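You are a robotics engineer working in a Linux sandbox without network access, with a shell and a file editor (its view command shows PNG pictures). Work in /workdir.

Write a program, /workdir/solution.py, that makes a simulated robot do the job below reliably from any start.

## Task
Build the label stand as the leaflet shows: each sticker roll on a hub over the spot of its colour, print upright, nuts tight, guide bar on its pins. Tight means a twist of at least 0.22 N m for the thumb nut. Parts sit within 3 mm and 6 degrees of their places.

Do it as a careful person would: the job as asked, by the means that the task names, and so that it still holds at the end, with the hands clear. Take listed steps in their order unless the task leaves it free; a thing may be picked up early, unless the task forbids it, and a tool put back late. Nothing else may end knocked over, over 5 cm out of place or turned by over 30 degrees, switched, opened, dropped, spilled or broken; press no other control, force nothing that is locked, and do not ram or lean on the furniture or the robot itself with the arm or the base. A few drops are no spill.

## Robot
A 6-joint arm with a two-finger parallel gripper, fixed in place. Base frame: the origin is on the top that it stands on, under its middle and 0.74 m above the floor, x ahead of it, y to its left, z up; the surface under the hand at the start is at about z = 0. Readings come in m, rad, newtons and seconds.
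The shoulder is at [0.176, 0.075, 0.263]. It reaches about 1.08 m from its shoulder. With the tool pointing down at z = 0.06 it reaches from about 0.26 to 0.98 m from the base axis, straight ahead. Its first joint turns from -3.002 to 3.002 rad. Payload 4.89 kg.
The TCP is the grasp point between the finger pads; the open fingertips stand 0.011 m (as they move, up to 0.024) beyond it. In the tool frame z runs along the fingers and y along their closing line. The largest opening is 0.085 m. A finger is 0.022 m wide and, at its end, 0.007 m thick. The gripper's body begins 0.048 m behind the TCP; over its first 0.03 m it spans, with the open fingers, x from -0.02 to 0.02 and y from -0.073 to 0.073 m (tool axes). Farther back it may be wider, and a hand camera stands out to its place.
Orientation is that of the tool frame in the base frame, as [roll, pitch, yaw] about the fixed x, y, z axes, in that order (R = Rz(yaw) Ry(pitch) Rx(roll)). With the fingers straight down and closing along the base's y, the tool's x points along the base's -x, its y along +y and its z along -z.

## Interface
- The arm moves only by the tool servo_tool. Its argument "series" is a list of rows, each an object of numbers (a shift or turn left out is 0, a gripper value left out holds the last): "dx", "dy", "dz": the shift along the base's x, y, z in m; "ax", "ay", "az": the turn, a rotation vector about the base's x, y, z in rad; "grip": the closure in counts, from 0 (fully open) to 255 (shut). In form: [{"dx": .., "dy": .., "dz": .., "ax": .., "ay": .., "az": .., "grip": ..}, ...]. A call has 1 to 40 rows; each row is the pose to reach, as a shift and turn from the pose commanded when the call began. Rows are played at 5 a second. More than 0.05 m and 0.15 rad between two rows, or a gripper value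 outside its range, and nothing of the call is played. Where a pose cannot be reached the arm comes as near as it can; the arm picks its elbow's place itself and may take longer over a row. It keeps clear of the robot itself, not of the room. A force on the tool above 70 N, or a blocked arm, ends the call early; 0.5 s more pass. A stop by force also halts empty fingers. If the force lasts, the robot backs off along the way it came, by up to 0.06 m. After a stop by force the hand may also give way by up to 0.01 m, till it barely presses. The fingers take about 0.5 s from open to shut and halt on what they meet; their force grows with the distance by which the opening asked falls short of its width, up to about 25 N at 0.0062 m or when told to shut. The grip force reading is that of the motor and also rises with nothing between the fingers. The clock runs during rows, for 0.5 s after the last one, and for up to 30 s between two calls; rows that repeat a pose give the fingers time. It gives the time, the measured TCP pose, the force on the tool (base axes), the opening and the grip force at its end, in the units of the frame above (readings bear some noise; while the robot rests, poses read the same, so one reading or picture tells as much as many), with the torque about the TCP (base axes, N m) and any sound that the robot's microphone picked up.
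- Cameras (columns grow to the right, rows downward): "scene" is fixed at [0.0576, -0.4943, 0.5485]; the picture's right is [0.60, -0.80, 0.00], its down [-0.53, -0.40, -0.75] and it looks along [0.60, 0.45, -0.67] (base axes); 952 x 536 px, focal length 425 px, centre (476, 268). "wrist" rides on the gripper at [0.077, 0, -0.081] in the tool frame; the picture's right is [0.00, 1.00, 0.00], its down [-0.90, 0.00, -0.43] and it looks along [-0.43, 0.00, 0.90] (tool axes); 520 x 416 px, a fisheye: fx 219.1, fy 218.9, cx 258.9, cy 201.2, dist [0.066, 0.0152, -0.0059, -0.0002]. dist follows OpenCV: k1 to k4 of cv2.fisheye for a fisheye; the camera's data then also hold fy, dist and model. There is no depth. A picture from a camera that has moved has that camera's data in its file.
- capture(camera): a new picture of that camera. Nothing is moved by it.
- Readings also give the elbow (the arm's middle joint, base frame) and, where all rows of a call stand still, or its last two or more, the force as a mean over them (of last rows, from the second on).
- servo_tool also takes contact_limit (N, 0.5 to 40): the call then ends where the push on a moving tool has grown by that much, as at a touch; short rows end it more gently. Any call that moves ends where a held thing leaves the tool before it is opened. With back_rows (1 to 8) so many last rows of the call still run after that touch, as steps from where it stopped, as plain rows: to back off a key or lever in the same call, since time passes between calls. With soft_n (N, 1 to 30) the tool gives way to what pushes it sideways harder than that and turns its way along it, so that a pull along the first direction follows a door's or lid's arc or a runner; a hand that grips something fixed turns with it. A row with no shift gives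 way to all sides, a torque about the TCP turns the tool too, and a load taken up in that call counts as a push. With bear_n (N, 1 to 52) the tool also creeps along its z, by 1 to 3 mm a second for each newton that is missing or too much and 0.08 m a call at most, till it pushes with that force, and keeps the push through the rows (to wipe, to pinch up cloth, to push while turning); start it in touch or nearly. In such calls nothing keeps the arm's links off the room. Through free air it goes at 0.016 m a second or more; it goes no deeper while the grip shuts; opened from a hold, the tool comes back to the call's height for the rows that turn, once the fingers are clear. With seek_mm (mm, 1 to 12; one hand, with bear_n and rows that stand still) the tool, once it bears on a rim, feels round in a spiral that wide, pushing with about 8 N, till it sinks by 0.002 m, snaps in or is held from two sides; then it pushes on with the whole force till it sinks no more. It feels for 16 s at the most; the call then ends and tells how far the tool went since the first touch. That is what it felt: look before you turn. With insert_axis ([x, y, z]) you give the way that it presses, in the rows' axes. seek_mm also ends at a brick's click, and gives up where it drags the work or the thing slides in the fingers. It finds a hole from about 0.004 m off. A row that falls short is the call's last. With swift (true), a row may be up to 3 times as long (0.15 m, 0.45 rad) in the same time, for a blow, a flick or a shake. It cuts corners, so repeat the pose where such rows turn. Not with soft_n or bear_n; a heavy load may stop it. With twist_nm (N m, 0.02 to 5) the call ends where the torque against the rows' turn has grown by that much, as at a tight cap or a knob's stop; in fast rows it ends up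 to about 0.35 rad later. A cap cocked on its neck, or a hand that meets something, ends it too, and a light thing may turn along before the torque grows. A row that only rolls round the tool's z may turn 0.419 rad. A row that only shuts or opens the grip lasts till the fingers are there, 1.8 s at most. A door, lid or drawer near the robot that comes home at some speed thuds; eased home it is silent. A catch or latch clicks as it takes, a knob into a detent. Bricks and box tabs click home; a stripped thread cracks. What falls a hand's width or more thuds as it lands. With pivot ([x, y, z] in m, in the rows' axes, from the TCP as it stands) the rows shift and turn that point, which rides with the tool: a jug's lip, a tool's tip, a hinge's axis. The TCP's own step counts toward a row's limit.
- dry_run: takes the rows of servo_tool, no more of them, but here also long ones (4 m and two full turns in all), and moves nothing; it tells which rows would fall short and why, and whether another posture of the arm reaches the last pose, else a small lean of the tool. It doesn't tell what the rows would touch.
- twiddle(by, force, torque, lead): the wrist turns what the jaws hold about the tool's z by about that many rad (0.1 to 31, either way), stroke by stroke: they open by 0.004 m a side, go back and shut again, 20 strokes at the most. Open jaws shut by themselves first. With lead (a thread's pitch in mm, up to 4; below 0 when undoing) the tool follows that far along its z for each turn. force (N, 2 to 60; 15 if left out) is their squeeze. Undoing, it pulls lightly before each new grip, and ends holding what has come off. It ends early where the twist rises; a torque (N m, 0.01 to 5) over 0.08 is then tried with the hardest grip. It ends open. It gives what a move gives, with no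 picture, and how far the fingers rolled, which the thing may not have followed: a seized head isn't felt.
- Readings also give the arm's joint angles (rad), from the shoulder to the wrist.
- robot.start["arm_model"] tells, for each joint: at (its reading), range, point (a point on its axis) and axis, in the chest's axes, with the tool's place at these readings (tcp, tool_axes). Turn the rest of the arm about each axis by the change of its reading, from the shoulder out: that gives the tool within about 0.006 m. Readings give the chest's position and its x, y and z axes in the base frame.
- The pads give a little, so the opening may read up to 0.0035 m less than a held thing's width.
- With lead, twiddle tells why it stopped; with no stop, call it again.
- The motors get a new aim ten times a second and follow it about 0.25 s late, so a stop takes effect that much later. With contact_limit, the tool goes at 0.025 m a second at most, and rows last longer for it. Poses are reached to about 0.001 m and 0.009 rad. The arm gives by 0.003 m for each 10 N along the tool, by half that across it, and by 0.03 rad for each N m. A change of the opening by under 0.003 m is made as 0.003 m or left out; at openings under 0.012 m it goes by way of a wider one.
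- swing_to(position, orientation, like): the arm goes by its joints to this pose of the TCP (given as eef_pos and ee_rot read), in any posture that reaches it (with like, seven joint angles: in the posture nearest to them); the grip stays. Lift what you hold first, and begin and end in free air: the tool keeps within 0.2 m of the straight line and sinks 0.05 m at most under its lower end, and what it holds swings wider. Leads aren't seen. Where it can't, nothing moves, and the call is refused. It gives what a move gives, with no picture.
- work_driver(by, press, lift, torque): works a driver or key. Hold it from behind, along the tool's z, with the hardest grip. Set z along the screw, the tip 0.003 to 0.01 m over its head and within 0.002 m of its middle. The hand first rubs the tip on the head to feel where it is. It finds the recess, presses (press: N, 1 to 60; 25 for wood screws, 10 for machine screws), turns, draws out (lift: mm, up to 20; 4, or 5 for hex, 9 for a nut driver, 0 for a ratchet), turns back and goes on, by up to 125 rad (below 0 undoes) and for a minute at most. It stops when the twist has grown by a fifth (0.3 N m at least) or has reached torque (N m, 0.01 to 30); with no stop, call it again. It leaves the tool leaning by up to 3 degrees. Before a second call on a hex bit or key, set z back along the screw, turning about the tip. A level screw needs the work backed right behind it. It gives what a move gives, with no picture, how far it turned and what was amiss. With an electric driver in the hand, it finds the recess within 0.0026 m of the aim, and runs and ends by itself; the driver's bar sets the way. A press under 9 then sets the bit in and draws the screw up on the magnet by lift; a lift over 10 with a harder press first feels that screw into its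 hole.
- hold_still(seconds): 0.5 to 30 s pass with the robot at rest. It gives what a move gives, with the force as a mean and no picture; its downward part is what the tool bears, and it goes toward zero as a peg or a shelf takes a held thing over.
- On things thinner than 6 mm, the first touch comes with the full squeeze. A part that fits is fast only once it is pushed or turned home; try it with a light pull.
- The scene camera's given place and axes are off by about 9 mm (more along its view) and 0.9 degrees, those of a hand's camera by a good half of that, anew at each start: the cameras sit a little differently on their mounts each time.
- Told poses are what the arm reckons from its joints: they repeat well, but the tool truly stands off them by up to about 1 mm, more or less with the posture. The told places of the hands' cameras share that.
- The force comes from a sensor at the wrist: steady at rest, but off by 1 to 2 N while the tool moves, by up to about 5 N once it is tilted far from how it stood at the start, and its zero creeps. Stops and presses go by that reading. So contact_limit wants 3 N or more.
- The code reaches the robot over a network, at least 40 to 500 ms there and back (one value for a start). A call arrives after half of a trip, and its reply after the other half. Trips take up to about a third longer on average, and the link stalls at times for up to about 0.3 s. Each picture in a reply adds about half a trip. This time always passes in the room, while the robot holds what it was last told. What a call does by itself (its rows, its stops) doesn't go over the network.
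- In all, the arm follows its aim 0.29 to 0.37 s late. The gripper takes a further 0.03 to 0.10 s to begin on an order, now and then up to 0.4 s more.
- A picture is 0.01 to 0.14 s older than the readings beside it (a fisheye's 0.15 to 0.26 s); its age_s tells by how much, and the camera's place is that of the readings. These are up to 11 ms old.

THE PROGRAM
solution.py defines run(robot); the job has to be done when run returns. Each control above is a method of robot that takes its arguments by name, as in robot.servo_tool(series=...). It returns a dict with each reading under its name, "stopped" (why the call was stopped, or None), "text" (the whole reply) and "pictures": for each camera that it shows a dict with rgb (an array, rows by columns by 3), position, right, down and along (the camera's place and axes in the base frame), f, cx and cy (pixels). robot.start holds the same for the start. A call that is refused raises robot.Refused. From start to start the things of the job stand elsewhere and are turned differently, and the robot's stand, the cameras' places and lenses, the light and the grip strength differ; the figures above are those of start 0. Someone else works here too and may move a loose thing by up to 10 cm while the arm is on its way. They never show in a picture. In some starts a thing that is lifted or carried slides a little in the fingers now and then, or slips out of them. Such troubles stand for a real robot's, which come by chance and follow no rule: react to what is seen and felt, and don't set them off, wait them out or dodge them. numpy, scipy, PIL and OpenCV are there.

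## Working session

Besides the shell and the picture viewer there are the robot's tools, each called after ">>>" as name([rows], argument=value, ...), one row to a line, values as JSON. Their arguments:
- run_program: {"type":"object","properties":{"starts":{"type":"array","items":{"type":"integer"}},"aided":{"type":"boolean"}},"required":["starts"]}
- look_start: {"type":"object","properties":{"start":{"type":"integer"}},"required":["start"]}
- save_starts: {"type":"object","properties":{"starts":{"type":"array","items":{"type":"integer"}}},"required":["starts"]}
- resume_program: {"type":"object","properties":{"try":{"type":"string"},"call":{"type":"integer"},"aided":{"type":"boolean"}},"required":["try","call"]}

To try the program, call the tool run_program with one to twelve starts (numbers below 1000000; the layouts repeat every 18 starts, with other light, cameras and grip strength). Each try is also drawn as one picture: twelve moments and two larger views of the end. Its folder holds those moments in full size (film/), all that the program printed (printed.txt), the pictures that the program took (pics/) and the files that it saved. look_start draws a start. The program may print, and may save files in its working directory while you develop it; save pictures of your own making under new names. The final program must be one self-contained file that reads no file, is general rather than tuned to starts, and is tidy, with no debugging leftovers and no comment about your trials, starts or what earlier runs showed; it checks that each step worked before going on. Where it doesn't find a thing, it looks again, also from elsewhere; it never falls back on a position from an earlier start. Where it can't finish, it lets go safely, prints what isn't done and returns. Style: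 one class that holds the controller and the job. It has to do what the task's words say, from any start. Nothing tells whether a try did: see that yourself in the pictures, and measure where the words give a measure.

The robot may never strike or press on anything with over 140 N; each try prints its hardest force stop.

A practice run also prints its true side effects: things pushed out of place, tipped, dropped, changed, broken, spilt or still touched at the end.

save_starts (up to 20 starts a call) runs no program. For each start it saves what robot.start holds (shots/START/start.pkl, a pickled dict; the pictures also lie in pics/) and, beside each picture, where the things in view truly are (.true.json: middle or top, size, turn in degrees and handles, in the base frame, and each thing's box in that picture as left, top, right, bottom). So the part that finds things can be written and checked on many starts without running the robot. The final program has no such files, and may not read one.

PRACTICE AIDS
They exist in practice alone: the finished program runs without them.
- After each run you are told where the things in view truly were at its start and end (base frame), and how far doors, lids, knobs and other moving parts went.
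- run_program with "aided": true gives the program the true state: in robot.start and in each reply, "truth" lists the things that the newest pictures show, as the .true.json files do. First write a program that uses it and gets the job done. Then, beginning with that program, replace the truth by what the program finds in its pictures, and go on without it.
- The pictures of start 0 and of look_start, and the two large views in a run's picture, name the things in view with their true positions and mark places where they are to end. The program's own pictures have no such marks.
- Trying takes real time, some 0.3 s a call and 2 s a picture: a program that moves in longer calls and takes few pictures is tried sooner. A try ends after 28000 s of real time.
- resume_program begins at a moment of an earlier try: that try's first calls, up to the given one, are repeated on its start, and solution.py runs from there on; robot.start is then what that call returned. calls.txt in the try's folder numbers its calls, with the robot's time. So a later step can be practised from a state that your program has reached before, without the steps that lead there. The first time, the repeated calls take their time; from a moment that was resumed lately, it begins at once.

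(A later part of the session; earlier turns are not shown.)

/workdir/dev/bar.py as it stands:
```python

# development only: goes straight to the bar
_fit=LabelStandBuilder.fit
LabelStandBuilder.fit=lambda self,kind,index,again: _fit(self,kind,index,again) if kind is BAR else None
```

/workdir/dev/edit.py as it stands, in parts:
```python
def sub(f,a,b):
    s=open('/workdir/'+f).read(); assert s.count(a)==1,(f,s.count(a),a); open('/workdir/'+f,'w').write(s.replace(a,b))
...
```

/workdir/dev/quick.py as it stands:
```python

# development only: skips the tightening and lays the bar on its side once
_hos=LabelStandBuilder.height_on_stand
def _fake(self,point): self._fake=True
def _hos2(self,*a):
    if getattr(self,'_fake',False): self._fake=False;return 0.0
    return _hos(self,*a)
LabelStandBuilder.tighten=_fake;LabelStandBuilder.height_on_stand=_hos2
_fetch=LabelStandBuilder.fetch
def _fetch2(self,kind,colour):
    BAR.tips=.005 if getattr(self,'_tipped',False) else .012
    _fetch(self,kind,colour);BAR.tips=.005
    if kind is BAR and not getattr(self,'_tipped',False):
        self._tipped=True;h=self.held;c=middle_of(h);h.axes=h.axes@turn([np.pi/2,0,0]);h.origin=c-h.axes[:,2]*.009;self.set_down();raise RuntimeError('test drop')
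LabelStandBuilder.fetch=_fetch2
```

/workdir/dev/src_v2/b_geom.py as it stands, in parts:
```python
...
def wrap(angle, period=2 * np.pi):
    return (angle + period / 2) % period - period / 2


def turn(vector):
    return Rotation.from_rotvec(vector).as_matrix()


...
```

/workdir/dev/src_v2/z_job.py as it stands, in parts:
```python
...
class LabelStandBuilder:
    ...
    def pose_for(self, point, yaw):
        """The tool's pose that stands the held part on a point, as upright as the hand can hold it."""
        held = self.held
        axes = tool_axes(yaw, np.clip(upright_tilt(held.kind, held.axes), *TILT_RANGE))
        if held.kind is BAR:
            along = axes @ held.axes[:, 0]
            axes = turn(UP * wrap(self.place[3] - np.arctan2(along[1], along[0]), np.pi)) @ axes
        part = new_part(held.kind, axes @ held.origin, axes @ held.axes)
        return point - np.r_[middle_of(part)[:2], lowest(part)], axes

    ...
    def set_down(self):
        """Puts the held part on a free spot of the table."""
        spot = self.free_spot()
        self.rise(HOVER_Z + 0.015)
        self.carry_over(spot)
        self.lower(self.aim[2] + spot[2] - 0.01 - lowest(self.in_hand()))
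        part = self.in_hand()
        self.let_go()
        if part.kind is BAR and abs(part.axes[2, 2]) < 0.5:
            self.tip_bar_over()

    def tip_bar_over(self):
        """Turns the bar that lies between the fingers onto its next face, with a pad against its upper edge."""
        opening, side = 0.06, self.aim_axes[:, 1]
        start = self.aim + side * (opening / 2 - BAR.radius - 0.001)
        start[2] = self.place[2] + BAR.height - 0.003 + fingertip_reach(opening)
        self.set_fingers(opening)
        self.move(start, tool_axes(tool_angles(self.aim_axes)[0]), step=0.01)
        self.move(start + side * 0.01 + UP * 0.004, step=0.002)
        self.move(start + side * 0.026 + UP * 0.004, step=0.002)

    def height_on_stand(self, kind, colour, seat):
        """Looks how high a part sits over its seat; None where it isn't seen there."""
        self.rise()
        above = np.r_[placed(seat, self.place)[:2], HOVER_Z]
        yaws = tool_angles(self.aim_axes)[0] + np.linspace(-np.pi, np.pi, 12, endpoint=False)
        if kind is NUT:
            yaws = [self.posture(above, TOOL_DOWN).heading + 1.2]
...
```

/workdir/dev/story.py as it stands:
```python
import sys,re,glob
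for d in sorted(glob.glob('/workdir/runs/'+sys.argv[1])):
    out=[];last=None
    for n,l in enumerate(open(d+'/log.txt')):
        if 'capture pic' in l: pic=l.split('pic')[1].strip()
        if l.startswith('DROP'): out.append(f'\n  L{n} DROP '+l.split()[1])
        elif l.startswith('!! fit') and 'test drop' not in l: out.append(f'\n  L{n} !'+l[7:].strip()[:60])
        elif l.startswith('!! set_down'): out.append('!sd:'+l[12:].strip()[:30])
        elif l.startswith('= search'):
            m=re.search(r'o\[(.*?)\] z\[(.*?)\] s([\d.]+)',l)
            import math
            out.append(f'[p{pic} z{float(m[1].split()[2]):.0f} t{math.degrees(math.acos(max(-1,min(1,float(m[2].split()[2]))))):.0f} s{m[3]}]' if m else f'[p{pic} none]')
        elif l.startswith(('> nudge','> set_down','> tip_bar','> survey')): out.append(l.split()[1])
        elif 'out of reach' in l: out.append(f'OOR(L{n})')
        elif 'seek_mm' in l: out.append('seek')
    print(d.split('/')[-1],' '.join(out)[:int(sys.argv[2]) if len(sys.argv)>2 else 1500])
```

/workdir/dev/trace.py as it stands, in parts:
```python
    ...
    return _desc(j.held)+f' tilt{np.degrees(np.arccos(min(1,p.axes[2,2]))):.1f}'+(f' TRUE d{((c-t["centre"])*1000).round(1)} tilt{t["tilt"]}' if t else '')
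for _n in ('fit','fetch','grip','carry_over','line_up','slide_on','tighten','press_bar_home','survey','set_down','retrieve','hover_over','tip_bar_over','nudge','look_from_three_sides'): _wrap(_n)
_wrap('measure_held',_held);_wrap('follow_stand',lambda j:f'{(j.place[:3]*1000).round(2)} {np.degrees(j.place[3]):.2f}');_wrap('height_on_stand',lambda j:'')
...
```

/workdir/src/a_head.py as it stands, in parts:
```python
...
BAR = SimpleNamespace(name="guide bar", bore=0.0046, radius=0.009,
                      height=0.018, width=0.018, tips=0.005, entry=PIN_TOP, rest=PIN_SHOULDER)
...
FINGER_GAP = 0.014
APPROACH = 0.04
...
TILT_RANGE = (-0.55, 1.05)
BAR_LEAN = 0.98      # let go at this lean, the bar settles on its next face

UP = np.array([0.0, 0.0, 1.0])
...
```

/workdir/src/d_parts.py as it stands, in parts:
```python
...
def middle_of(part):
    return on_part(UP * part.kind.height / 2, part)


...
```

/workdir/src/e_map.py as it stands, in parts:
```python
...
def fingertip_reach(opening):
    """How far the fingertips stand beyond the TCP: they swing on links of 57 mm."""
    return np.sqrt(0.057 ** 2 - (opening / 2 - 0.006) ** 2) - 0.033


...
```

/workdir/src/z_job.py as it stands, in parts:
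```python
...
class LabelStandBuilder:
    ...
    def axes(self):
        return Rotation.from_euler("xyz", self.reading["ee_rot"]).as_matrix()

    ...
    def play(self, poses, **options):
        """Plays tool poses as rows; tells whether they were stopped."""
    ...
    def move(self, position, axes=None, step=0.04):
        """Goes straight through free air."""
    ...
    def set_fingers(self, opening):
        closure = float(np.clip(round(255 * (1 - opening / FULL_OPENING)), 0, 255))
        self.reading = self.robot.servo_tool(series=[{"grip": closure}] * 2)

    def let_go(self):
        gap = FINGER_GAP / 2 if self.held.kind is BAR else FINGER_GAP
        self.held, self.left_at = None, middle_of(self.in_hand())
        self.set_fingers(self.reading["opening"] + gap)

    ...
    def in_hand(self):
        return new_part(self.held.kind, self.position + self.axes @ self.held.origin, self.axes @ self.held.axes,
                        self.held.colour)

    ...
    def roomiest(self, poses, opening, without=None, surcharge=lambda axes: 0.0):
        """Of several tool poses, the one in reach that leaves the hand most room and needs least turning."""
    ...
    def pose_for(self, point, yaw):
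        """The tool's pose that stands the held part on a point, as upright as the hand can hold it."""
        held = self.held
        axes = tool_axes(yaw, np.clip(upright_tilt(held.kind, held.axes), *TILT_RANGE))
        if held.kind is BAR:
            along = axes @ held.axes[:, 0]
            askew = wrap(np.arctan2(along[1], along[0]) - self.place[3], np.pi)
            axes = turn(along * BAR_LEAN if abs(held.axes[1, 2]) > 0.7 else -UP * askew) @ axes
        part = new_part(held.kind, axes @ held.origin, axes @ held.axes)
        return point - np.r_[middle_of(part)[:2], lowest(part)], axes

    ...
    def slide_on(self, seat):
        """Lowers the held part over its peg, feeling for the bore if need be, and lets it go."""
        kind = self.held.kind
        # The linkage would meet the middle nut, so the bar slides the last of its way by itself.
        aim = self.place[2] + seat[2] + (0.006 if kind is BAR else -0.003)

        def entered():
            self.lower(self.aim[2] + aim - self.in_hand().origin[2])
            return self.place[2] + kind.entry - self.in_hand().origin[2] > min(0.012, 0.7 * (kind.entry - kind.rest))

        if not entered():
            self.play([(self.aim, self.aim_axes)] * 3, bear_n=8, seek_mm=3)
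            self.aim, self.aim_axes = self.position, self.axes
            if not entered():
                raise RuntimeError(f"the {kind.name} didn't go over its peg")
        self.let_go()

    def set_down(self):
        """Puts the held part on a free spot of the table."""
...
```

```bash
cd /workdir && sed -n 44,51p runs/017_start7/log.txt | cut -c1-170; grep -n "opening\|#3[0-9]" runs/016_start7/log.txt | head -5 | cut -c1-140; grep -n "def grip_point" -A12 src/e_map.py | tail -9
```

```text
  #29 capture pic11
  #30 t57.7 servo  [ 541.6 -348.9   76.4] [-19.4   0.   -0.2] F [0.1, -0.3, 0.2] op 0.0324  
  #31 t60.4 servo {'contact_limit': 5.0} [ 541.6 -348.7   36.3] [-19.4   0.   -0.2] F [-0.1, 0.1, 0.4] op 0.0324  
  #32 t61.7 servo  [ 541.6 -348.6   36.4] [-19.4   0.   -0.2] F [-0.1, 0.2, 0.5] op 0.018  
  #33 capture pic12
> set_down
  #34 t63.3 servo  [ 540.9 -348.1  108.9] [-19.4  -0.1  -0.3] F [0.3, -0.3, -0.5] op 0.0 stopped in row 4: the held thing left the tool; the commanded pose is  
!! set_down the guide bar slipped out of the fingers
45:  #30 t58.4 servo  [ 541.8 -349.    69.3] [-19.3   0.    0. ] F [-0.2, -0.4, 0.4] op 0.0324  
46:  #31 t61.3 servo {'contact_limit': 5.0} [ 541.1 -349.3   29.5] [-19.3   0.    0. ] F [-0.3, 0.0, 0.5] op 0.0324  
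47:  #32 t62.6 servo  [ 541.1 -349.3   29.6] [-19.3   0.    0. ] F [0.0, -0.2, 1.3] op 0.018  
48:  #33 capture pic12
50:  #34 t64.9 servo  [ 541.3 -348.3  150. ] [-19.3   0.    0. ] F [0.1, -0.2, -2.8] op 0.018  
72-    tips = max(middle[2] - 0.017, lowest(part) + (kind.tips if part.axes[2, 2] > 0.8 else 0.0025))
73-    if kind is BAR:     # one that lies on its side has to stand out of the fingers to be turned over
74-        tips = middle_of(part)[2] + (kind.tips - kind.radius if part.axes[2, 2] > 0.7 else 0.003)
75-    height = tips - fingertip_reach(kind.width) * axes[2, 2] + 0.011 * abs(axes[2, 0])
76-    middle += axes[:, 0] * np.clip(0.012 * axes[2, 0], -0.007, 0.007) * abs(part.axes[2, 2])
77-    towards_camera = 0.008 * unit(axes[:, 0] * [1, 1, 0]) * (kind is BAR)
78-    return middle + axes[:, 2] * (height - middle[2]) / axes[2, 2] + towards_camera
79-
80-
```

```bash
cd /workdir && python3 - <<'E'
exec(open('dev/edit.py').read())
M='src/e_map.py'
sub(M,'''    if kind is BAR:     # one that lies on its side has to stand out of the fingers to be turned over
        tips = middle_of(part)[2] + (kind.tips - kind.radius if part.axes[2, 2] > 0.7 else 0.003)
''','''    if kind is BAR:     # one that lies on its side has to stand half out of the fingers to be turned over
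        tips = middle_of(part)[2] + (kind.tips - kind.radius) * (part.axes[2, 2] > 0.7)
''')
sub('dev/quick.py','.012','.009')
E
./build.sh dev/trace.py dev/quick.py dev/bar.py
```

```text
built
```

>>> run_program(starts=[7,0], aided=true)

```text
start 7: the program ran to its end; ended at 168 s after 88 calls; force stops 0; side effects: none; picture: runs/018_start7/film.png
truly, at the start (base frame, m): roll hub middle [0.726, -0.353, 0.023], turned 129.0 degrees; sticker roll middle [0.285, -0.136, 0.02], turned 166.0 degrees; roll hub middle [0.866, -0.262, 0.023], turned 97.0 degrees; sticker roll middle [0.294, -0.267, 0.02], turned -173.0 degrees; roll hub middle [0.713, -0.165, 0.023], turned 99.0 degrees; sticker roll middle [0.386, -0.024, 0.02], turned -11.0 degrees; guide bar middle [0.548, -0.351, 0.009], turned 161.0 degrees; thumb nut middle [0.792, -0.258, 0.009], turned 8.0 degrees; thumb nut middle [0.559, -0.039, 0.009], turned -76.0 degrees; thumb nut middle [0.414, -0.096, 0.009], turned -103.0 degrees; label stand base middle [0.53, -0.22, 0.037], turned -180.0 degrees
truly, at the end (base frame, m): roll hub middle [0.726, -0.353, 0.023], turned 129.0 degrees; sticker roll middle [0.285, -0.136, 0.02], turned 166.0 degrees; roll hub middle [0.866, -0.262, 0.023], turned 97.0 degrees; sticker roll middle [0.294, -0.267, 0.02], turned -173.0 degrees; roll hub middle [0.713, -0.165, 0.023], turned 99.0 degrees; sticker roll middle [0.386, -0.024, 0.02], turned -11.0 degrees; guide bar middle [0.53, -0.18, 0.036], turned 180.0 degrees; thumb nut middle [0.792, -0.258, 0.009], turned 8.0 degrees; thumb nut middle [0.559, -0.039, 0.009], turned -76.0 degrees; thumb nut middle [0.414, -0.096, 0.009], turned -103.0 degrees; label stand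 base middle [0.53, -0.22, 0.037], turned -180.0 degrees; leaflet middle [0.548, -0.516, 0.133], turned 180.0 degrees
Step for the guide bar: test drop.
The label stand is built.

start 0: the program ran to its end; ended at 705 s after 292 calls; force stops 0; side effects: none; picture: runs/018_start0/film.png
truly, at the start (base frame, m): roll hub middle [1.02, -0.089, 0.023], turned 78.0 degrees; sticker roll middle [0.507, -0.223, 0.02], turned 74.0 degrees; roll hub middle [0.867, -0.065, 0.023], turned -44.0 degrees; sticker roll middle [0.485, -0.337, 0.02], turned 102.0 degrees; roll hub middle [0.937, -0.212, 0.023], turned 53.0 degrees; sticker roll middle [0.551, -0.004, 0.02], turned -45.0 degrees; guide bar middle [0.695, -0.356, 0.009], turned -11.0 degrees; thumb nut middle [0.766, -0.067, 0.009], turned -15.0 degrees; thumb nut middle [0.48, -0.148, 0.009], turned 74.0 degrees; thumb nut middle [0.729, 0.017, 0.009], turned 44.0 degrees; battery pack middle [0.385, -0.325, 0.011], turned 176.0 degrees; leaflet middle [0.72, -0.518, 0.133], turned -179.0 degrees; battery pack middle [0.3, -0.325, 0.011], turned 179.0 degrees; handheld scanner middle [0.395, -0.185, 0.011], turned -179.0 degrees; handheld scanner middle [0.31, -0.185, 0.011], turned -178.0 degrees; label stand base middle [0.73, -0.22, 0.037], turned -180.0 degrees
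truly, at the end (base frame, m): 
Step for the guide bar: test drop.
Step for the guide bar: the guide bar could not be stood up.
The label stand is built.
```

```bash
cd /workdir && python3 dev/story.py '018_*' 600; n=$(grep -n "> set_down" runs/018_start0/log.txt | head -1 | cut -d: -f1); sed -n "$((n+3)),$((n+8))p" runs/018_start0/log.txt | cut -c1-150
```

```text
018_start0 set_down [p16 z15 t91 s0.89] set_down [p22 z16 t92 s0.84] set_down [p28 z16 t91 s0.85] set_down [p34 z12 t46 s0.86] set_down [p40 z8 t90 s0.94] set_down [p46 z16 t91 s0.87] set_down 
  L254 !the guide bar could not be stood up [p53 z16 t91 s0.89] set_down [p59 z16 t91 s0.90] set_down [p65 z6 t4 s0.86]
018_start7 set_down [p16 z-0 t0 s0.88]
  #36 t82.6 servo  [670.2 -59.3 149.7] [-55.7   0.1 -56.2] F [0.9, -3.1, 1.0] op 0.0181  
  #37 t90.1 servo {'contact_limit': 5.0} [670.1 -59.4  32.6] [-55.9  -0.9 -56.2] F [0.4, -2.9, 3.7] op 0.0181 stopped in row 33: the force on the tool
  #38 t91.7 servo  [669.6 -59.6  32.2] [-55.9   0.1 -56.2] F [0.7, -2.5, 2.7] op 0.0248  
  #39 t94.5 servo  [697.2 -40.9  54.6] [-55.9   0.1 -56.3] F [-0.1, -2.9, 2.3] op 0.0248  
!! fit test drop
  #40 t96.8 servo  [697.2 -40.7 134.9] [-55.9   0.1 -56.2] F [0.2, -3.2, 2.1] op 0.0244  
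```

```bash
cd /workdir && python3 - <<'E'
exec(open('dev/edit.py').read())
J='src/z_job.py';M='src/e_map.py'
sub(M,'''    if kind is BAR:     # one that lies on its side has to stand half out of the fingers to be turned over
        tips = middle_of(part)[2] + (kind.tips - kind.radius) * (part.axes[2, 2] > 0.7)
''','''    if kind is BAR:
        tips = middle_of(part)[2] - kind.radius + kind.tips
''')
sub('src/a_head.py','BAR_LEAN = 0.98      # let go at this lean, the bar settles on its next face\n','')
sub(J,'''            askew = wrap(np.arctan2(along[1], along[0]) - self.place[3], np.pi)
            axes = turn(along * BAR_LEAN if abs(held.axes[1, 2]) > 0.7 else -UP * askew) @ axes
''','''            axes = turn(UP * wrap(self.place[3] - np.arctan2(along[1], along[0]), np.pi)) @ axes
''')
sub(J,'''        self.let_go()
        self.move(self.aim - APPROACH * self.aim_axes[:, 2], step=0.006)
''','''        part = self.in_hand()
        self.let_go()
        if part.kind is BAR and abs(part.axes[2, 2]) < 0.5:
            self.roll_bar_over()
        self.move(self.aim - APPROACH * self.aim_axes[:, 2], step=0.006)

    def roll_bar_over(self):
        """Takes the bar that lies between the fingers by its top, and rolls it past its tipping point."""
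        axes, under = self.aim_axes, np.r_[self.aim[:2], self.place[2]]
        start = under + UP * (BAR.height - 0.005 + fingertip_reach(BAR.width))

        def rolled(angle):
            edge, roll = under + np.sign(angle) * BAR.radius * axes[:, 1], turn(np.cross(UP, axes[:, 1]) * angle)
            return edge + roll @ (start - edge), roll @ axes

        side = np.sign((self.roomiest([rolled(-1.0), rolled(1.0)], BAR.width)[0] - start) @ axes[:, 1])
        self.move(start)
        self.set_fingers(0.0)
        self.play([rolled(side * angle) for angle in np.linspace(0.0, 1.0, 20)])
        self.set_fingers(BAR.width + FINGER_GAP / 2)
''')
sub('dev/quick.py',"    BAR.tips=.005 if getattr(self,'_tipped',False) else .009\n    _fetch(self,kind,colour);BAR.tips=.005\n",'    _fetch(self,kind,colour)\n')
sub('dev/trace.py',"'tip_bar_over',","'roll_bar_over',")
sub('dev/story.py',"> tip_bar","> roll_bar")
E
./build.sh dev/trace.py dev/quick.py dev/bar.py
```

```text
built
```

>>> run_program(starts=[7], aided=true)

```text
start 7: the program ran to its end; ended at 268 s after 139 calls; force stops 0; side effects: none; picture: runs/019_start7/film.png
truly, at the start (base frame, m): roll hub middle [0.726, -0.353, 0.023], turned 129.0 degrees; sticker roll middle [0.285, -0.136, 0.02], turned 166.0 degrees; roll hub middle [0.866, -0.262, 0.023], turned 97.0 degrees; sticker roll middle [0.294, -0.267, 0.02], turned -173.0 degrees; roll hub middle [0.713, -0.165, 0.023], turned 99.0 degrees; sticker roll middle [0.386, -0.024, 0.02], turned -11.0 degrees; guide bar middle [0.548, -0.351, 0.009], turned 161.0 degrees; thumb nut middle [0.792, -0.258, 0.009], turned 8.0 degrees; thumb nut middle [0.559, -0.039, 0.009], turned -76.0 degrees; thumb nut middle [0.414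, -0.096, 0.009], turned -103.0 degrees; label stand base middle [0.53, -0.22, 0.037], turned -180.0 degrees
truly, at the end (base frame, m): 
Step for the guide bar: test drop.
Step for the guide bar: the guide bar slipped out of the fingers.
The label stand is built.
```

```bash
cd /workdir && python3 dev/story.py '019_*' 600; n=$(grep -n "> roll_bar" runs/019_start7/log.txt | head -1 | cut -d: -f1); sed -n "$((n)),$((n+5))p" runs/019_start7/log.txt | cut -c1-150
```

```text
019_start7 survey set_down roll_bar_over [p22 z8 t88 s0.88] set_down roll_bar_over [p28 z-1 t0 s0.91] 
  L177 !the guide bar slipped out of the fingers
> roll_bar_over
  #59 t113.9 servo  [730.1  10.2  37.5] [-0.1  0.   0. ] F [-0.7, 0.1, -0.4] op 0.0244  
  #60 t115.2 servo  [730.1  10.2  37.5] [-0.1  0.   0. ] F [-1.0, 0.0, -0.2] op 0.018  
  #61 t119.8 servo  [730.9 -25.   28.3] [-0.2 -0.1 57.1] F [0.9, 1.0, -0.7] op 0.018  
  #62 t121.2 servo  [730.9 -25.1  28.8] [-0.2 -0.1 57.2] F [0.4, 1.0, 1.3] op 0.0244  
  #63 t123.6 servo  [729.9 -59.   49.3] [ 0.3 -0.1 57.1] F [0.4, 0.9, -1.5] op 0.0248  
```

```bash
cd /workdir && ls && ls runs | tail -30 && wc -l src/*.py && cat build.sh
```

```text
__pycache__
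build.sh
dev
mont.py
pics
runs
shots
solution.py
src
start0
view
010_start5
011_start6
011_start7
011_start8
011_start9
012_start10
012_start11
012_start12
012_start13
012_start14
012_start15
012_start16
012_start17
012_start20
012_start21
012_start22
012_start25
013_start14
014_start14
014_start6
014_start7
014_start9
015_start12
015_start7
016_start12
016_start7
017_start7
018_start0
018_start7
019_start7
   55 src/a_head.py
  167 src/b_geom.py
   90 src/c_stand.py
  210 src/d_parts.py
  120 src/d_z_fallen.py
   95 src/e_map.py
  694 src/z_job.py
 1431 total
#!/bin/bash
# build.sh [extra dev files]: concatenates src/*.py (+ extras) into solution.py
cd /workdir; cat src/*.py "$@" > solution.py; python3 -m py_compile solution.py && echo built
```

```bash
cd /workdir && cat src/z_job.py
```

```text
# ---------------------------------------------------------------- the controller and the job

class LabelStandBuilder:
    """Steps raise RuntimeError where they didn't work; build() then clears up and takes them again."""

    def __init__(self, robot):
        self.robot = robot
        self.reading = robot.start
        self.aim, self.aim_axes = self.position, self.axes
        model = robot.start["arm_model"]
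        points, axes = np.array(model["point"]), np.array(model["axis"])
        self.arm = SimpleNamespace(
            root=points[0] + robot.start["chest position"], aside=(points[6] - points[0]) @ axes[1],
            length=np.linalg.norm(np.cross(np.diff(points[[1, 3, 4]], axis=0), axes[1]), axis=1).sum(),
            wrist=(points[5] - points[6]) @ axes[5], hand=(model["tcp"] - points[5]) @ axes[6])
        wrist = make_view(robot.start["pictures"]["wrist"])
        self.eye, self.gaze = (wrist.position - self.position) @ self.axes, wrist.axes[:, 2] @ self.axes
        self.mount = np.zeros(6)
        self.open_view = wrist.clear
        self.place = self.colours = self.grid = self.clutter = None
        self.loose = []     # parts on the table, in the robot's frame
        self.fitted = {}    # parts on the stand, in the stand's frame
        self.held = None    # the part in the fingers, in the tool's frame
        self.left_at = self.position    # where the hand last had to do with a part

    # ------------------------------------------------------------ moving

    @property
    def position(self):
        return np.array(self.reading["eef_pos"], float)

    @property
    def axes(self):
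        return Rotation.from_euler("xyz", self.reading["ee_rot"]).as_matrix()

    def posture(self, position, axes):
        """The first and last joints' angles and the share of its length that the arm spans, for a tool pose."""
        wrist = position - self.arm.hand * axes[:, 2] - self.arm.root
        heading = np.arctan2(wrist[1], wrist[0]) - np.arcsin(min(1.0, self.arm.aside / np.hypot(*wrist[:2])))
        across = np.array([-np.sin(heading), np.cos(heading), 0.0])
        outward = unit(np.cross(axes[:, 2], across))
        forearm_end = wrist - self.arm.wrist * outward - self.arm.aside * across
        stretch = np.linalg.norm(forearm_end) / self.arm.length
        return SimpleNamespace(heading=heading, roll=np.arctan2(outward @ axes[:, 1], -outward @ axes[:, 0]),
                               stretch=stretch, cramped=stretch < 0.215 or np.hypot(*wrist[:2]) < 1.5 * self.arm.aside,
                               forearm_end=forearm_end + self.arm.root)

    def reachable(self, position, axes):
        posture = self.posture(position, axes)
        return posture.stretch < 0.99 and not posture.cramped and abs(posture.roll) < 2.85 and posture.forearm_end[2] > 0.15

    def within_reach(self, position, axes, stretch=0.98):
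        """The point nearest to this one, towards or away from the robot, that the arm gets to."""
        position = np.array(position, float)
        for _ in range(150):
            posture = self.posture(position, axes)
            if posture.stretch < stretch and not posture.cramped:
                break
            position[:2] += (0.004 if posture.cramped else -0.004) * unit((position - self.arm.root)[:2])
        return position

    def unwound(self, position, axes):
        """The tool's yaw, tilt and lean, with the yaw counted the way that the last joint takes."""
        angles, posture = tool_angles(axes), self.posture(position, axes)
        angles[0] = posture.heading - posture.roll + wrap(angles[0] - posture.heading + posture.roll)
        return angles

    def play(self, poses, **options):
        """Plays tool poses as rows; tells whether they were stopped."""
        rows = [dict(zip(("dx", "dy", "dz", "ax", "ay", "az"),
                         map(float, np.r_[position - self.aim, turn_between(self.aim_axes, axes)])))
                for position, axes in poses]
        self.reading = self.robot.servo_tool(series=rows, **options)
        stopped = bool(self.reading["stopped"])
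        self.aim, self.aim_axes = poses[-1]
        if stopped or np.linalg.norm(self.aim - self.position) > 0.002:
            self.aim, self.aim_axes = self.position, self.axes
        if self.held and self.reading["opening"] < 0.5 * min(self.held.kind.width, self.held.kind.height):
            name, self.held, self.left_at = self.held.kind.name, None, self.position
            raise RuntimeError(f"the {name} slipped out of the fingers")
        return stopped

    def path(self, start, end, step):
        """Tool poses along a straight way between two."""
        first, last = self.unwound(*start), self.unwound(*end)
        count = int(max(np.linalg.norm(end[0] - start[0]) / step, np.abs(last - first).sum() / 0.14)) + 1
        poses = [(start[0] + share * (end[0] - start[0]), tool_axes(*(first + share * (last - first))))
                 for share in (np.arange(count) + 0.5) / count]
        if min(start[0][2], end[0][2]) > HOVER_Z - 0.02:
            poses = [(self.within_reach(position, axes, 0.993), axes) for position, axes in poses]
        return poses + [end, end]

    def move(self, position, axes=None, step=0.04):
        """Goes straight through free air."""
        end = (np.array(position, float), self.aim_axes if axes is None else axes)
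        poses = self.path((self.aim, self.aim_axes), end, min(step, 0.025) if self.held else step)
        for start in range(0, len(poses), 20):
            if self.play(poses[start:start + 20]):
                raise RuntimeError(f"a move was stopped: {self.reading['stopped']}")
        if np.linalg.norm(end[0] - self.position) > 0.004:
            raise RuntimeError("the arm fell short of a pose")

    def feel_to(self, position):
        """Goes straight to a point or to a touch; tells whether it touched."""
        points = np.linspace(self.aim, position, min(40, int(np.linalg.norm(position - self.aim) / 0.004) + 2))
        return self.play([(point, self.aim_axes) for point in points[1:]], contact_limit=5.0)

    def lower(self, z):
        return self.feel_to(np.r_[self.aim[:2], z])

    def rise(self, z=HOVER_Z):
        if self.aim[2] < z - 0.002:
            self.move(np.r_[self.aim[:2], z], step=0.025)

    def travel(self, position, axes):
        """Goes level to a pose in the air; where something tall is near, it turns over or in front of the stand."""
        height = max(self.aim[2], position[2])
        self.rise(min(height, 0.2))
        start, end = (self.aim, self.aim_axes), (position, axes)
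        if height > position[2] + 0.002:
            end = (self.within_reach(np.r_[position[:2], height], axes), axes)
        routes = [[start, end]]
        for point in placed([[0.0, 0.02, 0.0], [0.0, 0.14, 0.0]], self.place):
            turning = [(self.within_reach(np.r_[point[:2], height], held), held) for held in (self.aim_axes, axes)]
            routes.append([start, *turning, end])
        rooms = self.room_map()

        def clearance(route):
            poses = [pose for leg in zip(route, route[1:]) for pose in self.path(*leg, 0.03)]
            return min(0.04, *(self.gaps(rooms[[-1] * len(rooms)], pose, FULL_OPENING).min() for pose in poses))

        for pose in (routes[0] if height > TALL else max(routes, key=clearance))[1:]:
            self.move(*pose)
        if end[0] is not position:
            self.move(position, axes)

    def set_fingers(self, opening):
        closure = float(np.clip(round(255 * (1 - opening / FULL_OPENING)), 0, 255))
        self.reading = self.robot.servo_tool(series=[{"grip": closure}] * 2)

    def let_go(self):
        gap = FINGER_GAP / 2 if self.held.kind is BAR else FINGER_GAP
        self.held, self.left_at = None, middle_of(self.in_hand())
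        self.set_fingers(self.reading["opening"] + gap)

    # ------------------------------------------------------------ looking

    def look(self):
        """A wrist picture, with the pixels that the hand covers marked."""
        view = remounted(make_view(self.robot.capture(camera="wrist")["pictures"]["wrist"]), self.mount)
        view.clear = self.open_view.copy()
        opening = self.reading["opening"]
        if opening < 0.08:
            half, tip = opening / 2 + 0.001, fingertip_reach(opening) + 0.001
            for side in (-1, 1):
                corners = np.array([(x, side * y, z) for x in (-0.012, 0.012) for y, z in (
                    (half, tip), (half + 0.008, tip), (half + 0.03, -0.02), (0.075, -0.06), (0.016, -0.07))])
                pixels = project(view, corners @ self.axes.T + self.position).astype(np.int32)
                cv2.fillConvexPoly(view.clear, cv2.convexHull(pixels), 0.0)
        return view

    def heading_to(self, point):
        return np.arctan2(point[1] - self.arm.root[1], point[0] - self.arm.root[0])

    def look_down_on(self, point, yaw):
        """Takes a picture from high over a point."""
        axes = tool_axes(yaw)
        self.rise()
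        if self.aim[2] < SURVEY_Z - 0.01:
            self.move(self.within_reach(np.r_[self.aim[:2], SURVEY_Z], self.aim_axes))
        position = np.r_[point[:2] - (axes @ self.eye)[:2], SURVEY_Z]
        if self.place is not None:
            front = turn(UP * self.place[3])[:, 1]
            position -= front * min(0.0, (position - self.place[:3]) @ front + ROOM_BEHIND)
        self.move(self.within_reach(position, axes), axes)
        return self.look()

    def sites(self, wide):
        """Points spread over the table round the stand."""
        corners = [(-0.2, 0.15, 0), (-0.2, -0.08, 0), (0.2, -0.08, 0), (0.2, 0.15, 0)]
        rim = [(0.34, 0.1, 0), (0.3, -0.12, 0), (0.0, -0.1, 0), (-0.3, -0.12, 0), (-0.25, 0.25, 0), (0.05, 0.28, 0)]
        return placed(rim if wide else corners, self.place)

    def look_around(self, wide=False):
        return [self.look_down_on(point, self.heading_to(point) - 1.2 * wide) for point in self.sites(wide)]

    def look_from_three_sides(self, point):
        """Pictures of a point for finding a fallen part, with what is known to be there left out."""
        yaw = self.heading_to(point)
        eyes = placed([(-0.19, 0.0, 0.0), (0.03, 0.14, 0.0), (0.03, -0.14, 0.0)], np.r_[point, yaw])
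        views = [self.look_down_on(eye, yaw) for eye in eyes]
        for view in views:
            view.blockers = self.on_stand()
            known = [on_part(part_outline(part, view), part) for part in view.blockers + self.loose]
            known.append(placed(stand_outline(view.position, self.place), self.place))
            view.channels = edge_channels(view, np.concatenate(known)[:, 0])
        return views

    def first_sight_of_stand(self):
        for camera in ("scene", "wrist"):
            sighting = find_bare_stand(make_view(self.robot.start["pictures"][camera]), self.arm.root, 1.1)
            if sighting:
                yield sighting
        heading = self.heading_to(self.robot.start["eef_pos"])
        for swing in (0.0, 0.4, -0.4, 0.8, -0.8):
            point = self.arm.root + turn(UP * (heading + swing)) @ [0.42, 0.0, 0.0]
            views = [self.look_down_on(point, heading + swing),
                     make_view(self.robot.capture(camera="scene")["pictures"]["scene"])]
            yield from filter(None, (find_bare_stand(view, self.arm.root, 1.1) for view in views))

    def study_stand(self, sighting):
        """Looks at the bare stand from several sides, which also tells how the wrist camera really sits."""
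        yaw = self.heading_to(sighting.place)
        views = [self.look_down_on(sighting.place[:3] - turn(UP * yaw) @ [0.08, 0.0, 0.0], yaw)]
        sighting = find_bare_stand(views[0], sighting.place, 0.35)
        if not sighting:
            return False
        for swing, tilt in ((1.5, 0.45), (1.2, -0.1), (-0.3, -0.1), (-1.6, 0.0), (-2.2, 0.5)):
            axes = tool_axes(yaw + swing, tilt)
            position = sighting.place[:3] + UP * PLATE_TOP - axes @ (self.eye + 0.25 * self.gaze)
            self.move(self.within_reach(position, axes), axes)
            views.append(self.look())
        self.place, self.colours = sighting.place, sighting.colours
        views += self.look_around()
        self.open_view = unobstructed(views)
        seen = []
        for view in views:
            view.clear = self.open_view
            sighting = find_bare_stand(view, self.place, 0.35)
            if sighting and np.linalg.norm(sighting.place[:2] - self.place[:2]) < 0.03:
                seen.append((view, sighting))
        if len(seen) < 7:
            return False
        place, mount, support = calibrate(*zip(*seen))
        if support < 0.7:
            return False
        self.place, self.mount = place, mount
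        self.grid = level_grid(place[:3], 0.6, MAP_CELL)
        self.take_stock([remounted(view, mount) for view in views])
        return True

    def on_stand(self):
        axes = turn(UP * self.place[3])
        return [new_part(part.kind, placed(part.origin, self.place), axes, part.colour)
                for part in self.fitted.values()]

    def in_hand(self):
        return new_part(self.held.kind, self.position + self.axes @ self.held.origin, self.axes @ self.held.axes,
                        self.held.colour)

    def note_held(self, part):
        self.held = new_part(part.kind, (part.origin - self.position) @ self.axes, self.axes.T @ part.axes, part.colour)
        self.held.support = part.support

    def follow_stand(self, view):
        """Updates the stand's place, as it is loose; tells whether the view agrees with it."""
        old = self.place
        for widen in (False, True):
            for self.place in find_moved_stand(view, old, self.colours) if widen else [old]:
                for spans in ((8, 5, 2.5), (2.5, 1.5)) if widen else ((5, 2.5, 1.5),):
                    parts = self.on_stand() + ([self.in_hand()] if self.held else [])
                    self.place, support = track_stand(view, self.place, parts, spans, 0.01 * (widen or not self.held))
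                if support is None and not widen:
                    self.place = old
                    return True
                if support is not None and support > (0.75 if widen else 0.6):
                    return True
        self.place = old
        return False

    def note_loose(self, view, kind, middle, reach):
        """Adds the loose parts of a kind that the view shows to the known ones, and gives them."""
        def on_stand(part):
            ray = unit(part.origin + UP * kind.height - view.position)
            return any(np.linalg.norm(np.cross(other.origin + UP * kind.height - view.position, ray)) < 0.015
                       for other in self.on_stand() if other.kind is kind)

        found = [part for part in find_parts(view, kind, middle, reach, self.place[2]) if not on_stand(part)]
        for part in reversed(found):
            self.loose = [other for other in self.loose if other.kind is not kind
< truncated lines 281-387 >
...rt)], axes

    def free_spot(self):
        """A point of the table near the stand with room for the held part and the hand."""
        room = np.minimum(self.room_map()[0], 0.15 if self.held.kind is BAR else 0.1)
        reach = np.linalg.norm((self.grid - self.arm.root)[..., :2], axis=-1)
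        score = room - 0.15 * np.linalg.norm(self.grid - placed([0.0, 0.1, 0.0], self.place), axis=-1)
        return self.grid[peaks(score - (np.abs(reach - 0.6) > 0.22), -9.0, 1, 1)[0]]

    # ------------------------------------------------------------ taking parts

    def choose(self, kind, colour):
        for wide in (None, False, True):
            if wide is not None:
                self.survey(wide)
            parts = [part for part in self.loose if part.kind is kind and part.colour == colour]
            if parts:
                return min(parts, key=lambda part: np.linalg.norm(part.origin - self.arm.root))
        raise RuntimeError(f"no loose {kind.name} is to be seen")

    def hover_over(self, part):
        axes = self.plan_grip(part)
        before = grip_point(part, axes) - APPROACH * axes[:, 2]
        self.travel(np.r_[before[:2], max(HOVER_Z, before[2] + 0.03)], axes)

    def fetch(self, kind, colour):
        """Takes a part from the table, looking at it again on the way in case that it was moved."""
        for _ in range(4):
            part = self.choose(kind, colour)
            self.hover_over(part)
            self.loose = [other for other in self.loose if other is not part]
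            self.left_at = part.origin
            for seen in self.note_loose(self.look(), kind, part.origin, 0.16):
                if (np.linalg.norm(seen.origin - part.origin) < 0.01 and abs(seen.axes[:, 0] @ part.axes[:, 1]) < 0.05
                        and seen.colour == colour):
                    self.loose = [other for other in self.loose if other is not seen]
                    if self.grip(seen):
                        return
                    break
        raise RuntimeError(f"the {kind.name} could not be taken")

    def retrieve(self, kind, colour):
        """Takes a part that was dropped or set aside; one that has fallen over is first stood up on the table."""
        for _ in range(6):
            part, views = self.search(kind, colour)
            if not part:
                return
            self.clutter *= (distance_to(part_heights(part, self.grid) > 0) > 0.015) | (self.clutter >= TALL)
            self.left_at = middle_of(part)
            self.hover_over(part)
            close = self.look()
            close.blockers = self.on_stand()
            part = fit_part(views + [close], part, [0.003] * 3 + [0.05] * 3, (3, 2, 1.5))
            if not self.grip(part):
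                self.nudge(part)
            elif self.in_hand().axes[2, 2] > 0.995:
                return
            self.clear_up()
        raise RuntimeError(f"the {kind.name} could not be stood up")

    def nudge(self, part):
        """Pushes a part that the fingers didn't get round a little way into the open, with their flat side."""
        middle, room = middle_of(part), self.room_map()[1]

        def crowding(axes):
            ahead = middle + np.outer([0.02, 0.04, 0.06], axes[:, 1])
            return -100 * np.minimum(room[cells_of(ahead, self.grid)], 0.05).sum()

        poses = [(middle - (extent(part, -axes[:, 1]) + 0.012) * axes[:, 1] + UP * (fingertip_reach(0.0) - 0.005), axes)
                 for axes in map(tool_axes, np.linspace(0, 2 * np.pi, 24, endpoint=False))]
        start, axes = self.roomiest(poses, 0.0, surcharge=crowding)
        self.set_fingers(0.0)
        self.travel(np.r_[start[:2], HOVER_Z], axes)
        if self.lower(start[2]):
            self.move(self.aim + UP * 0.003)
        self.feel_to(self.aim + 0.04 * axes[:, 1])
        self.left_at = middle + 0.03 * axes[:, 1]
        self.move(self.aim - 0.004 * axes[:, 1])

    def grip(self, part):
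        """Goes down on a part that lies under the hand and takes it; tells whether it is held."""
        kind, axes = part.kind, self.aim_axes
        if kind is BAR:
            axes = turn(UP * wrap(np.arctan2(part.axes[1, 0], part.axes[0, 0]) - tool_angles(axes)[0], np.pi)) @ axes
        spread = [0.003, 0.003, 0.0, 0.0, 0.0, 0.02 * (kind is BAR)]
        before = grip_point(part, axes) - APPROACH * axes[:, 2]
        self.set_fingers(kind.width + FINGER_GAP)
        self.move(np.r_[before[:2], self.aim[2]], axes)
        blocked = self.lower(before[2])
        view = self.look()
        view.blockers = self.on_stand()
        part = fit_part([view], part, spread, (6, 3, 1.5))
        if not blocked and part.support > 0.45:
            target = grip_point(part, axes)
            self.move(target - APPROACH * axes[:, 2])
            self.feel_to(target)
            if self.position[2] < target[2] + 0.4 * (kind.height - kind.tips):
                self.set_fingers(0.0)
                if abs(self.reading["opening"] - kind.width + 0.001) < 0.004:
                    view = self.look()
                    part = fit_part([view], squared_up(part, self.position, self.axes), spread, (6, 3, 1.5))
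                    self.note_held(right_way_up([view], part))
                    return True
                self.set_fingers(kind.width + FINGER_GAP)
        self.rise()
        self.set_fingers(FULL_OPENING)
        return False

    # ------------------------------------------------------------ placing parts

    def lift(self):
        """Raises the held part so that it clears the stand even if it slides down to the fingertips."""
        slide = self.held.kind.height - self.held.kind.tips
        self.rise(self.aim[2] + self.place[2] + NUT_SEAT + NUT.height + slide - lowest(self.in_hand()))

    def carry_over(self, point):
        yaws = tool_angles(self.aim_axes)[0] + np.linspace(-np.pi, np.pi, 24, endpoint=False)
        position, axes = self.roomiest([self.pose_for(point, yaw) for yaw in yaws], self.held.kind.width + FINGER_GAP)
        self.lift()
        self.travel(np.r_[position[:2], self.aim[2]], axes)

    def line_up(self, seat):
        """Holds the part just over its peg, by what the camera shows of both."""
        above = np.r_[seat[:2], self.held.kind.entry + 0.006]
        yaw = tool_angles(self.aim_axes)[0]
        for _ in range(5):
            view = self.look()
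            self.measure_held(view)
            if not self.follow_stand(view):
                raise RuntimeError("the stand is not where it was")
            position, axes = self.pose_for(placed(above, self.place), yaw)
            near = np.linalg.norm(position - self.position) < 0.003
            self.move(np.r_[position[:2], max(position[2], self.aim[2])], axes, step=0.02)
            if near and self.in_hand().axes[2, 2] > 0.999:
                return
            self.lower(position[2])
        raise RuntimeError(f"the {self.held.kind.name} could not be lined up")

    def slide_on(self, seat):
        """Lowers the held part over its peg, feeling for the bore if need be, and lets it go."""
        kind = self.held.kind
        # The linkage would meet the middle nut, so the bar slides the last of its way by itself.
        aim = self.place[2] + seat[2] + (0.006 if kind is BAR else -0.003)

        def entered():
            self.lower(self.aim[2] + aim - self.in_hand().origin[2])
            return self.place[2] + kind.entry - self.in_hand().origin[2] > min(0.012, 0.7 * (kind.entry - kind.rest))

        if not entered():
            self.play([(self.aim, self.aim_axes)] * 3, bear_n=8, seek_mm=3)
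            self.aim, self.aim_axes = self.position, self.axes
            if not entered():
                raise RuntimeError(f"the {kind.name} didn't go over its peg")
        self.let_go()

    def set_down(self):
        """Puts the held part on a free spot of the table."""
        spot = self.free_spot()
        self.rise(HOVER_Z + 0.015)
        self.carry_over(spot)
        self.lower(self.aim[2] + spot[2] - 0.01 - lowest(self.in_hand()))
        part = self.in_hand()
        self.let_go()
        if part.kind is BAR and abs(part.axes[2, 2]) < 0.5:
            self.roll_bar_over()
        self.move(self.aim - APPROACH * self.aim_axes[:, 2], step=0.006)

    def roll_bar_over(self):
        """Takes the bar that lies between the fingers by its top, and rolls it past its tipping point."""
        axes, under = self.aim_axes, np.r_[self.aim[:2], self.place[2]]
        start = under + UP * (BAR.height - 0.005 + fingertip_reach(BAR.width))

        def rolled(angle):
            edge, roll = under + np.sign(angle) * BAR.radius * axes[:, 1], turn(np.cross(UP, axes[:, 1]) * angle)
            return edge + roll @ (start - edge), roll @ axes

        side = np.sign((self.roomiest([rolled(-1.0), rolled(1.0)], BAR.width)[0] - start) @ axes[:, 1])
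        self.move(start)
        self.set_fingers(0.0)
        self.play([rolled(side * angle) for angle in np.linspace(0.0, 1.0, 20)])
        self.set_fingers(BAR.width + FINGER_GAP / 2)

    def height_on_stand(self, kind, colour, seat):
        """Looks how high a part sits over its seat; None where it isn't seen there."""
        self.rise()
        above = np.r_[placed(seat, self.place)[:2], HOVER_Z]
        yaws = tool_angles(self.aim_axes)[0] + np.linspace(-np.pi, np.pi, 12, endpoint=False)
        if kind is NUT:
            yaws = [self.posture(above, TOOL_DOWN).heading + 1.2]
        self.travel(*self.roomiest([(above, tool_axes(yaw)) for yaw in yaws], FULL_OPENING))
        self.set_fingers(FULL_OPENING)
        view = self.look()
        if not self.follow_stand(view):
            self.survey()
            raise RuntimeError("the stand was moved")
        home = placed(seat, self.place)
        if kind is BAR:
            view.blockers = [part for part in self.on_stand() if part.kind is not BAR]
        fits = [fit_part([view], new_part(kind, home + UP * rise, turn(UP * self.place[3]), colour),
                         [0.0003, 0.0003, 0.004, 0.0, 0.0, 0.0], (4, 2, 1.5)) for rise in (0.0, 0.006)]
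        best = max(fits, key=lambda part: part.support)
        if best.support < 0.4 or has_its_shade(view, best) < 0.6 or np.linalg.norm((best.origin - home)[:2]) > 0.003:
            return None
        return best.origin[2] - home[2]

    def tighten(self, point):
        """Runs the nut down its thread, from an upright tool on the stud's axis, till it is tight."""
        target = grip_point(new_part(NUT, point), self.aim_axes)
        self.set_fingers(NUT.width + FINGER_GAP)
        self.move(target + UP * 0.025, step=0.02)
        if self.lower(target[2]):
            raise RuntimeError("the fingers didn't get round the nut")
        for _ in range(5):
            self.reading = self.robot.twiddle(by=6 * np.pi, force=15, torque=NUT_TORQUE, lead=NUT_PITCH_MM)
            self.aim, self.aim_axes = self.position, self.axes
            if self.reading["stopped"]:
                break
        if "torque asked" not in (self.reading["stopped"] or ""):
            raise RuntimeError("the nut didn't come tight")

    def press_bar_home(self):
        """Presses the bar down with the fingertips, between the rolls; tells whether it lies on both shoulders."""
        tops = placed([[x * STUD_PITCH, PIN_Y, BAR.rest + BAR.height + fingertip_reach(0.0)] for x in (-0.5, 0.5)],
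                      self.place)
        _, axes = self.roomiest([(tops[0], tool_axes(self.place[3] + half)) for half in (0.0, np.pi)], 0.0)
        self.set_fingers(0.0)
        for top in tops:
            self.travel(top + UP * 0.04, axes)
            if not self.lower(top[2] - 0.005) or abs(self.position[2] - top[2]) > 0.0025:
                return False
        return True

    # ------------------------------------------------------------ the job

    def fit(self, kind, index, again):
        """Puts one part in its place and checks it there; a repeated step first looks how far it had come."""
        colour = self.colours[index] if kind is ROLL else None
        seat = np.array([0.0, PIN_Y, kind.rest]) if kind is BAR else stud_points(kind.rest)[index]
        home = np.r_[seat[:2], NUT_SEAT] if kind is NUT else seat

        def on_peg(allowed=seat[2] - home[2] + 0.004):
            self.fitted[kind.name, index] = new_part(kind, home, colour=colour)
            height = self.height_on_stand(kind, colour, home)
            if height is None or height > allowed or (kind is BAR and not self.press_bar_home()):
                del self.fitted[kind.name, index]
                return None
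            return placed(home + UP * height, self.place)

        point = on_peg() if again else None
        if point is None:
            if again:
                self.clear_up()
                self.retrieve(kind, colour)
            if not self.held:
                self.fetch(kind, colour)
            if self.in_hand().axes[2, 2] < 0.9:
                raise RuntimeError(f"the {kind.name} is the wrong way up")
            self.lift()
            self.measure_held(self.look())
            self.carry_over(placed(seat, self.place))
            self.line_up(seat)
            self.slide_on(seat)
            point = on_peg()
        if point is not None and kind is NUT:
            self.tighten(point)
            point = on_peg(0.0035)
        if point is None:
            raise RuntimeError(f"the {kind.name} doesn't sit in its place")

    def clear_up(self):
        """Frees the hand and lifts it."""
        try:
            if self.held:
                self.set_down()
        except RuntimeError as trouble:
            print(f"While setting a part down, {trouble}.")
            if self.held:
                self.lower(fingertip_reach(0.0))
                self.let_go()
        self.rise()
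        self.set_fingers(FULL_OPENING)

    def build(self):
        steps = [*product((HUB, ROLL, NUT), range(3)), (BAR, 1)]
        failures = 0
        while steps and failures < 6:
            try:
                if failures:
                    self.clear_up()
                if self.clutter is None:
                    if not any(map(self.study_stand, self.first_sight_of_stand())):
                        raise RuntimeError("the stand was not found")
                    failures = 0
                self.fit(*steps[0], again=failures > 0)
                steps, failures = steps[1:], 0
            except (RuntimeError, self.robot.Refused) as trouble:
                print(f"Step for the {steps[0][0].name}: {trouble}.")
                failures += 1
        try:
            self.clear_up()
            self.move(self.within_reach(np.r_[self.aim[:2], SURVEY_Z], self.aim_axes))
        except (RuntimeError, self.robot.Refused) as trouble:
            print(f"While drawing the hand back, {trouble}.")
        print("Not done: " + ", ".join(kind.name for kind, _ in steps) if steps else "The label stand is built.")


def run(robot):
    LabelStandBuilder(robot).build()
```

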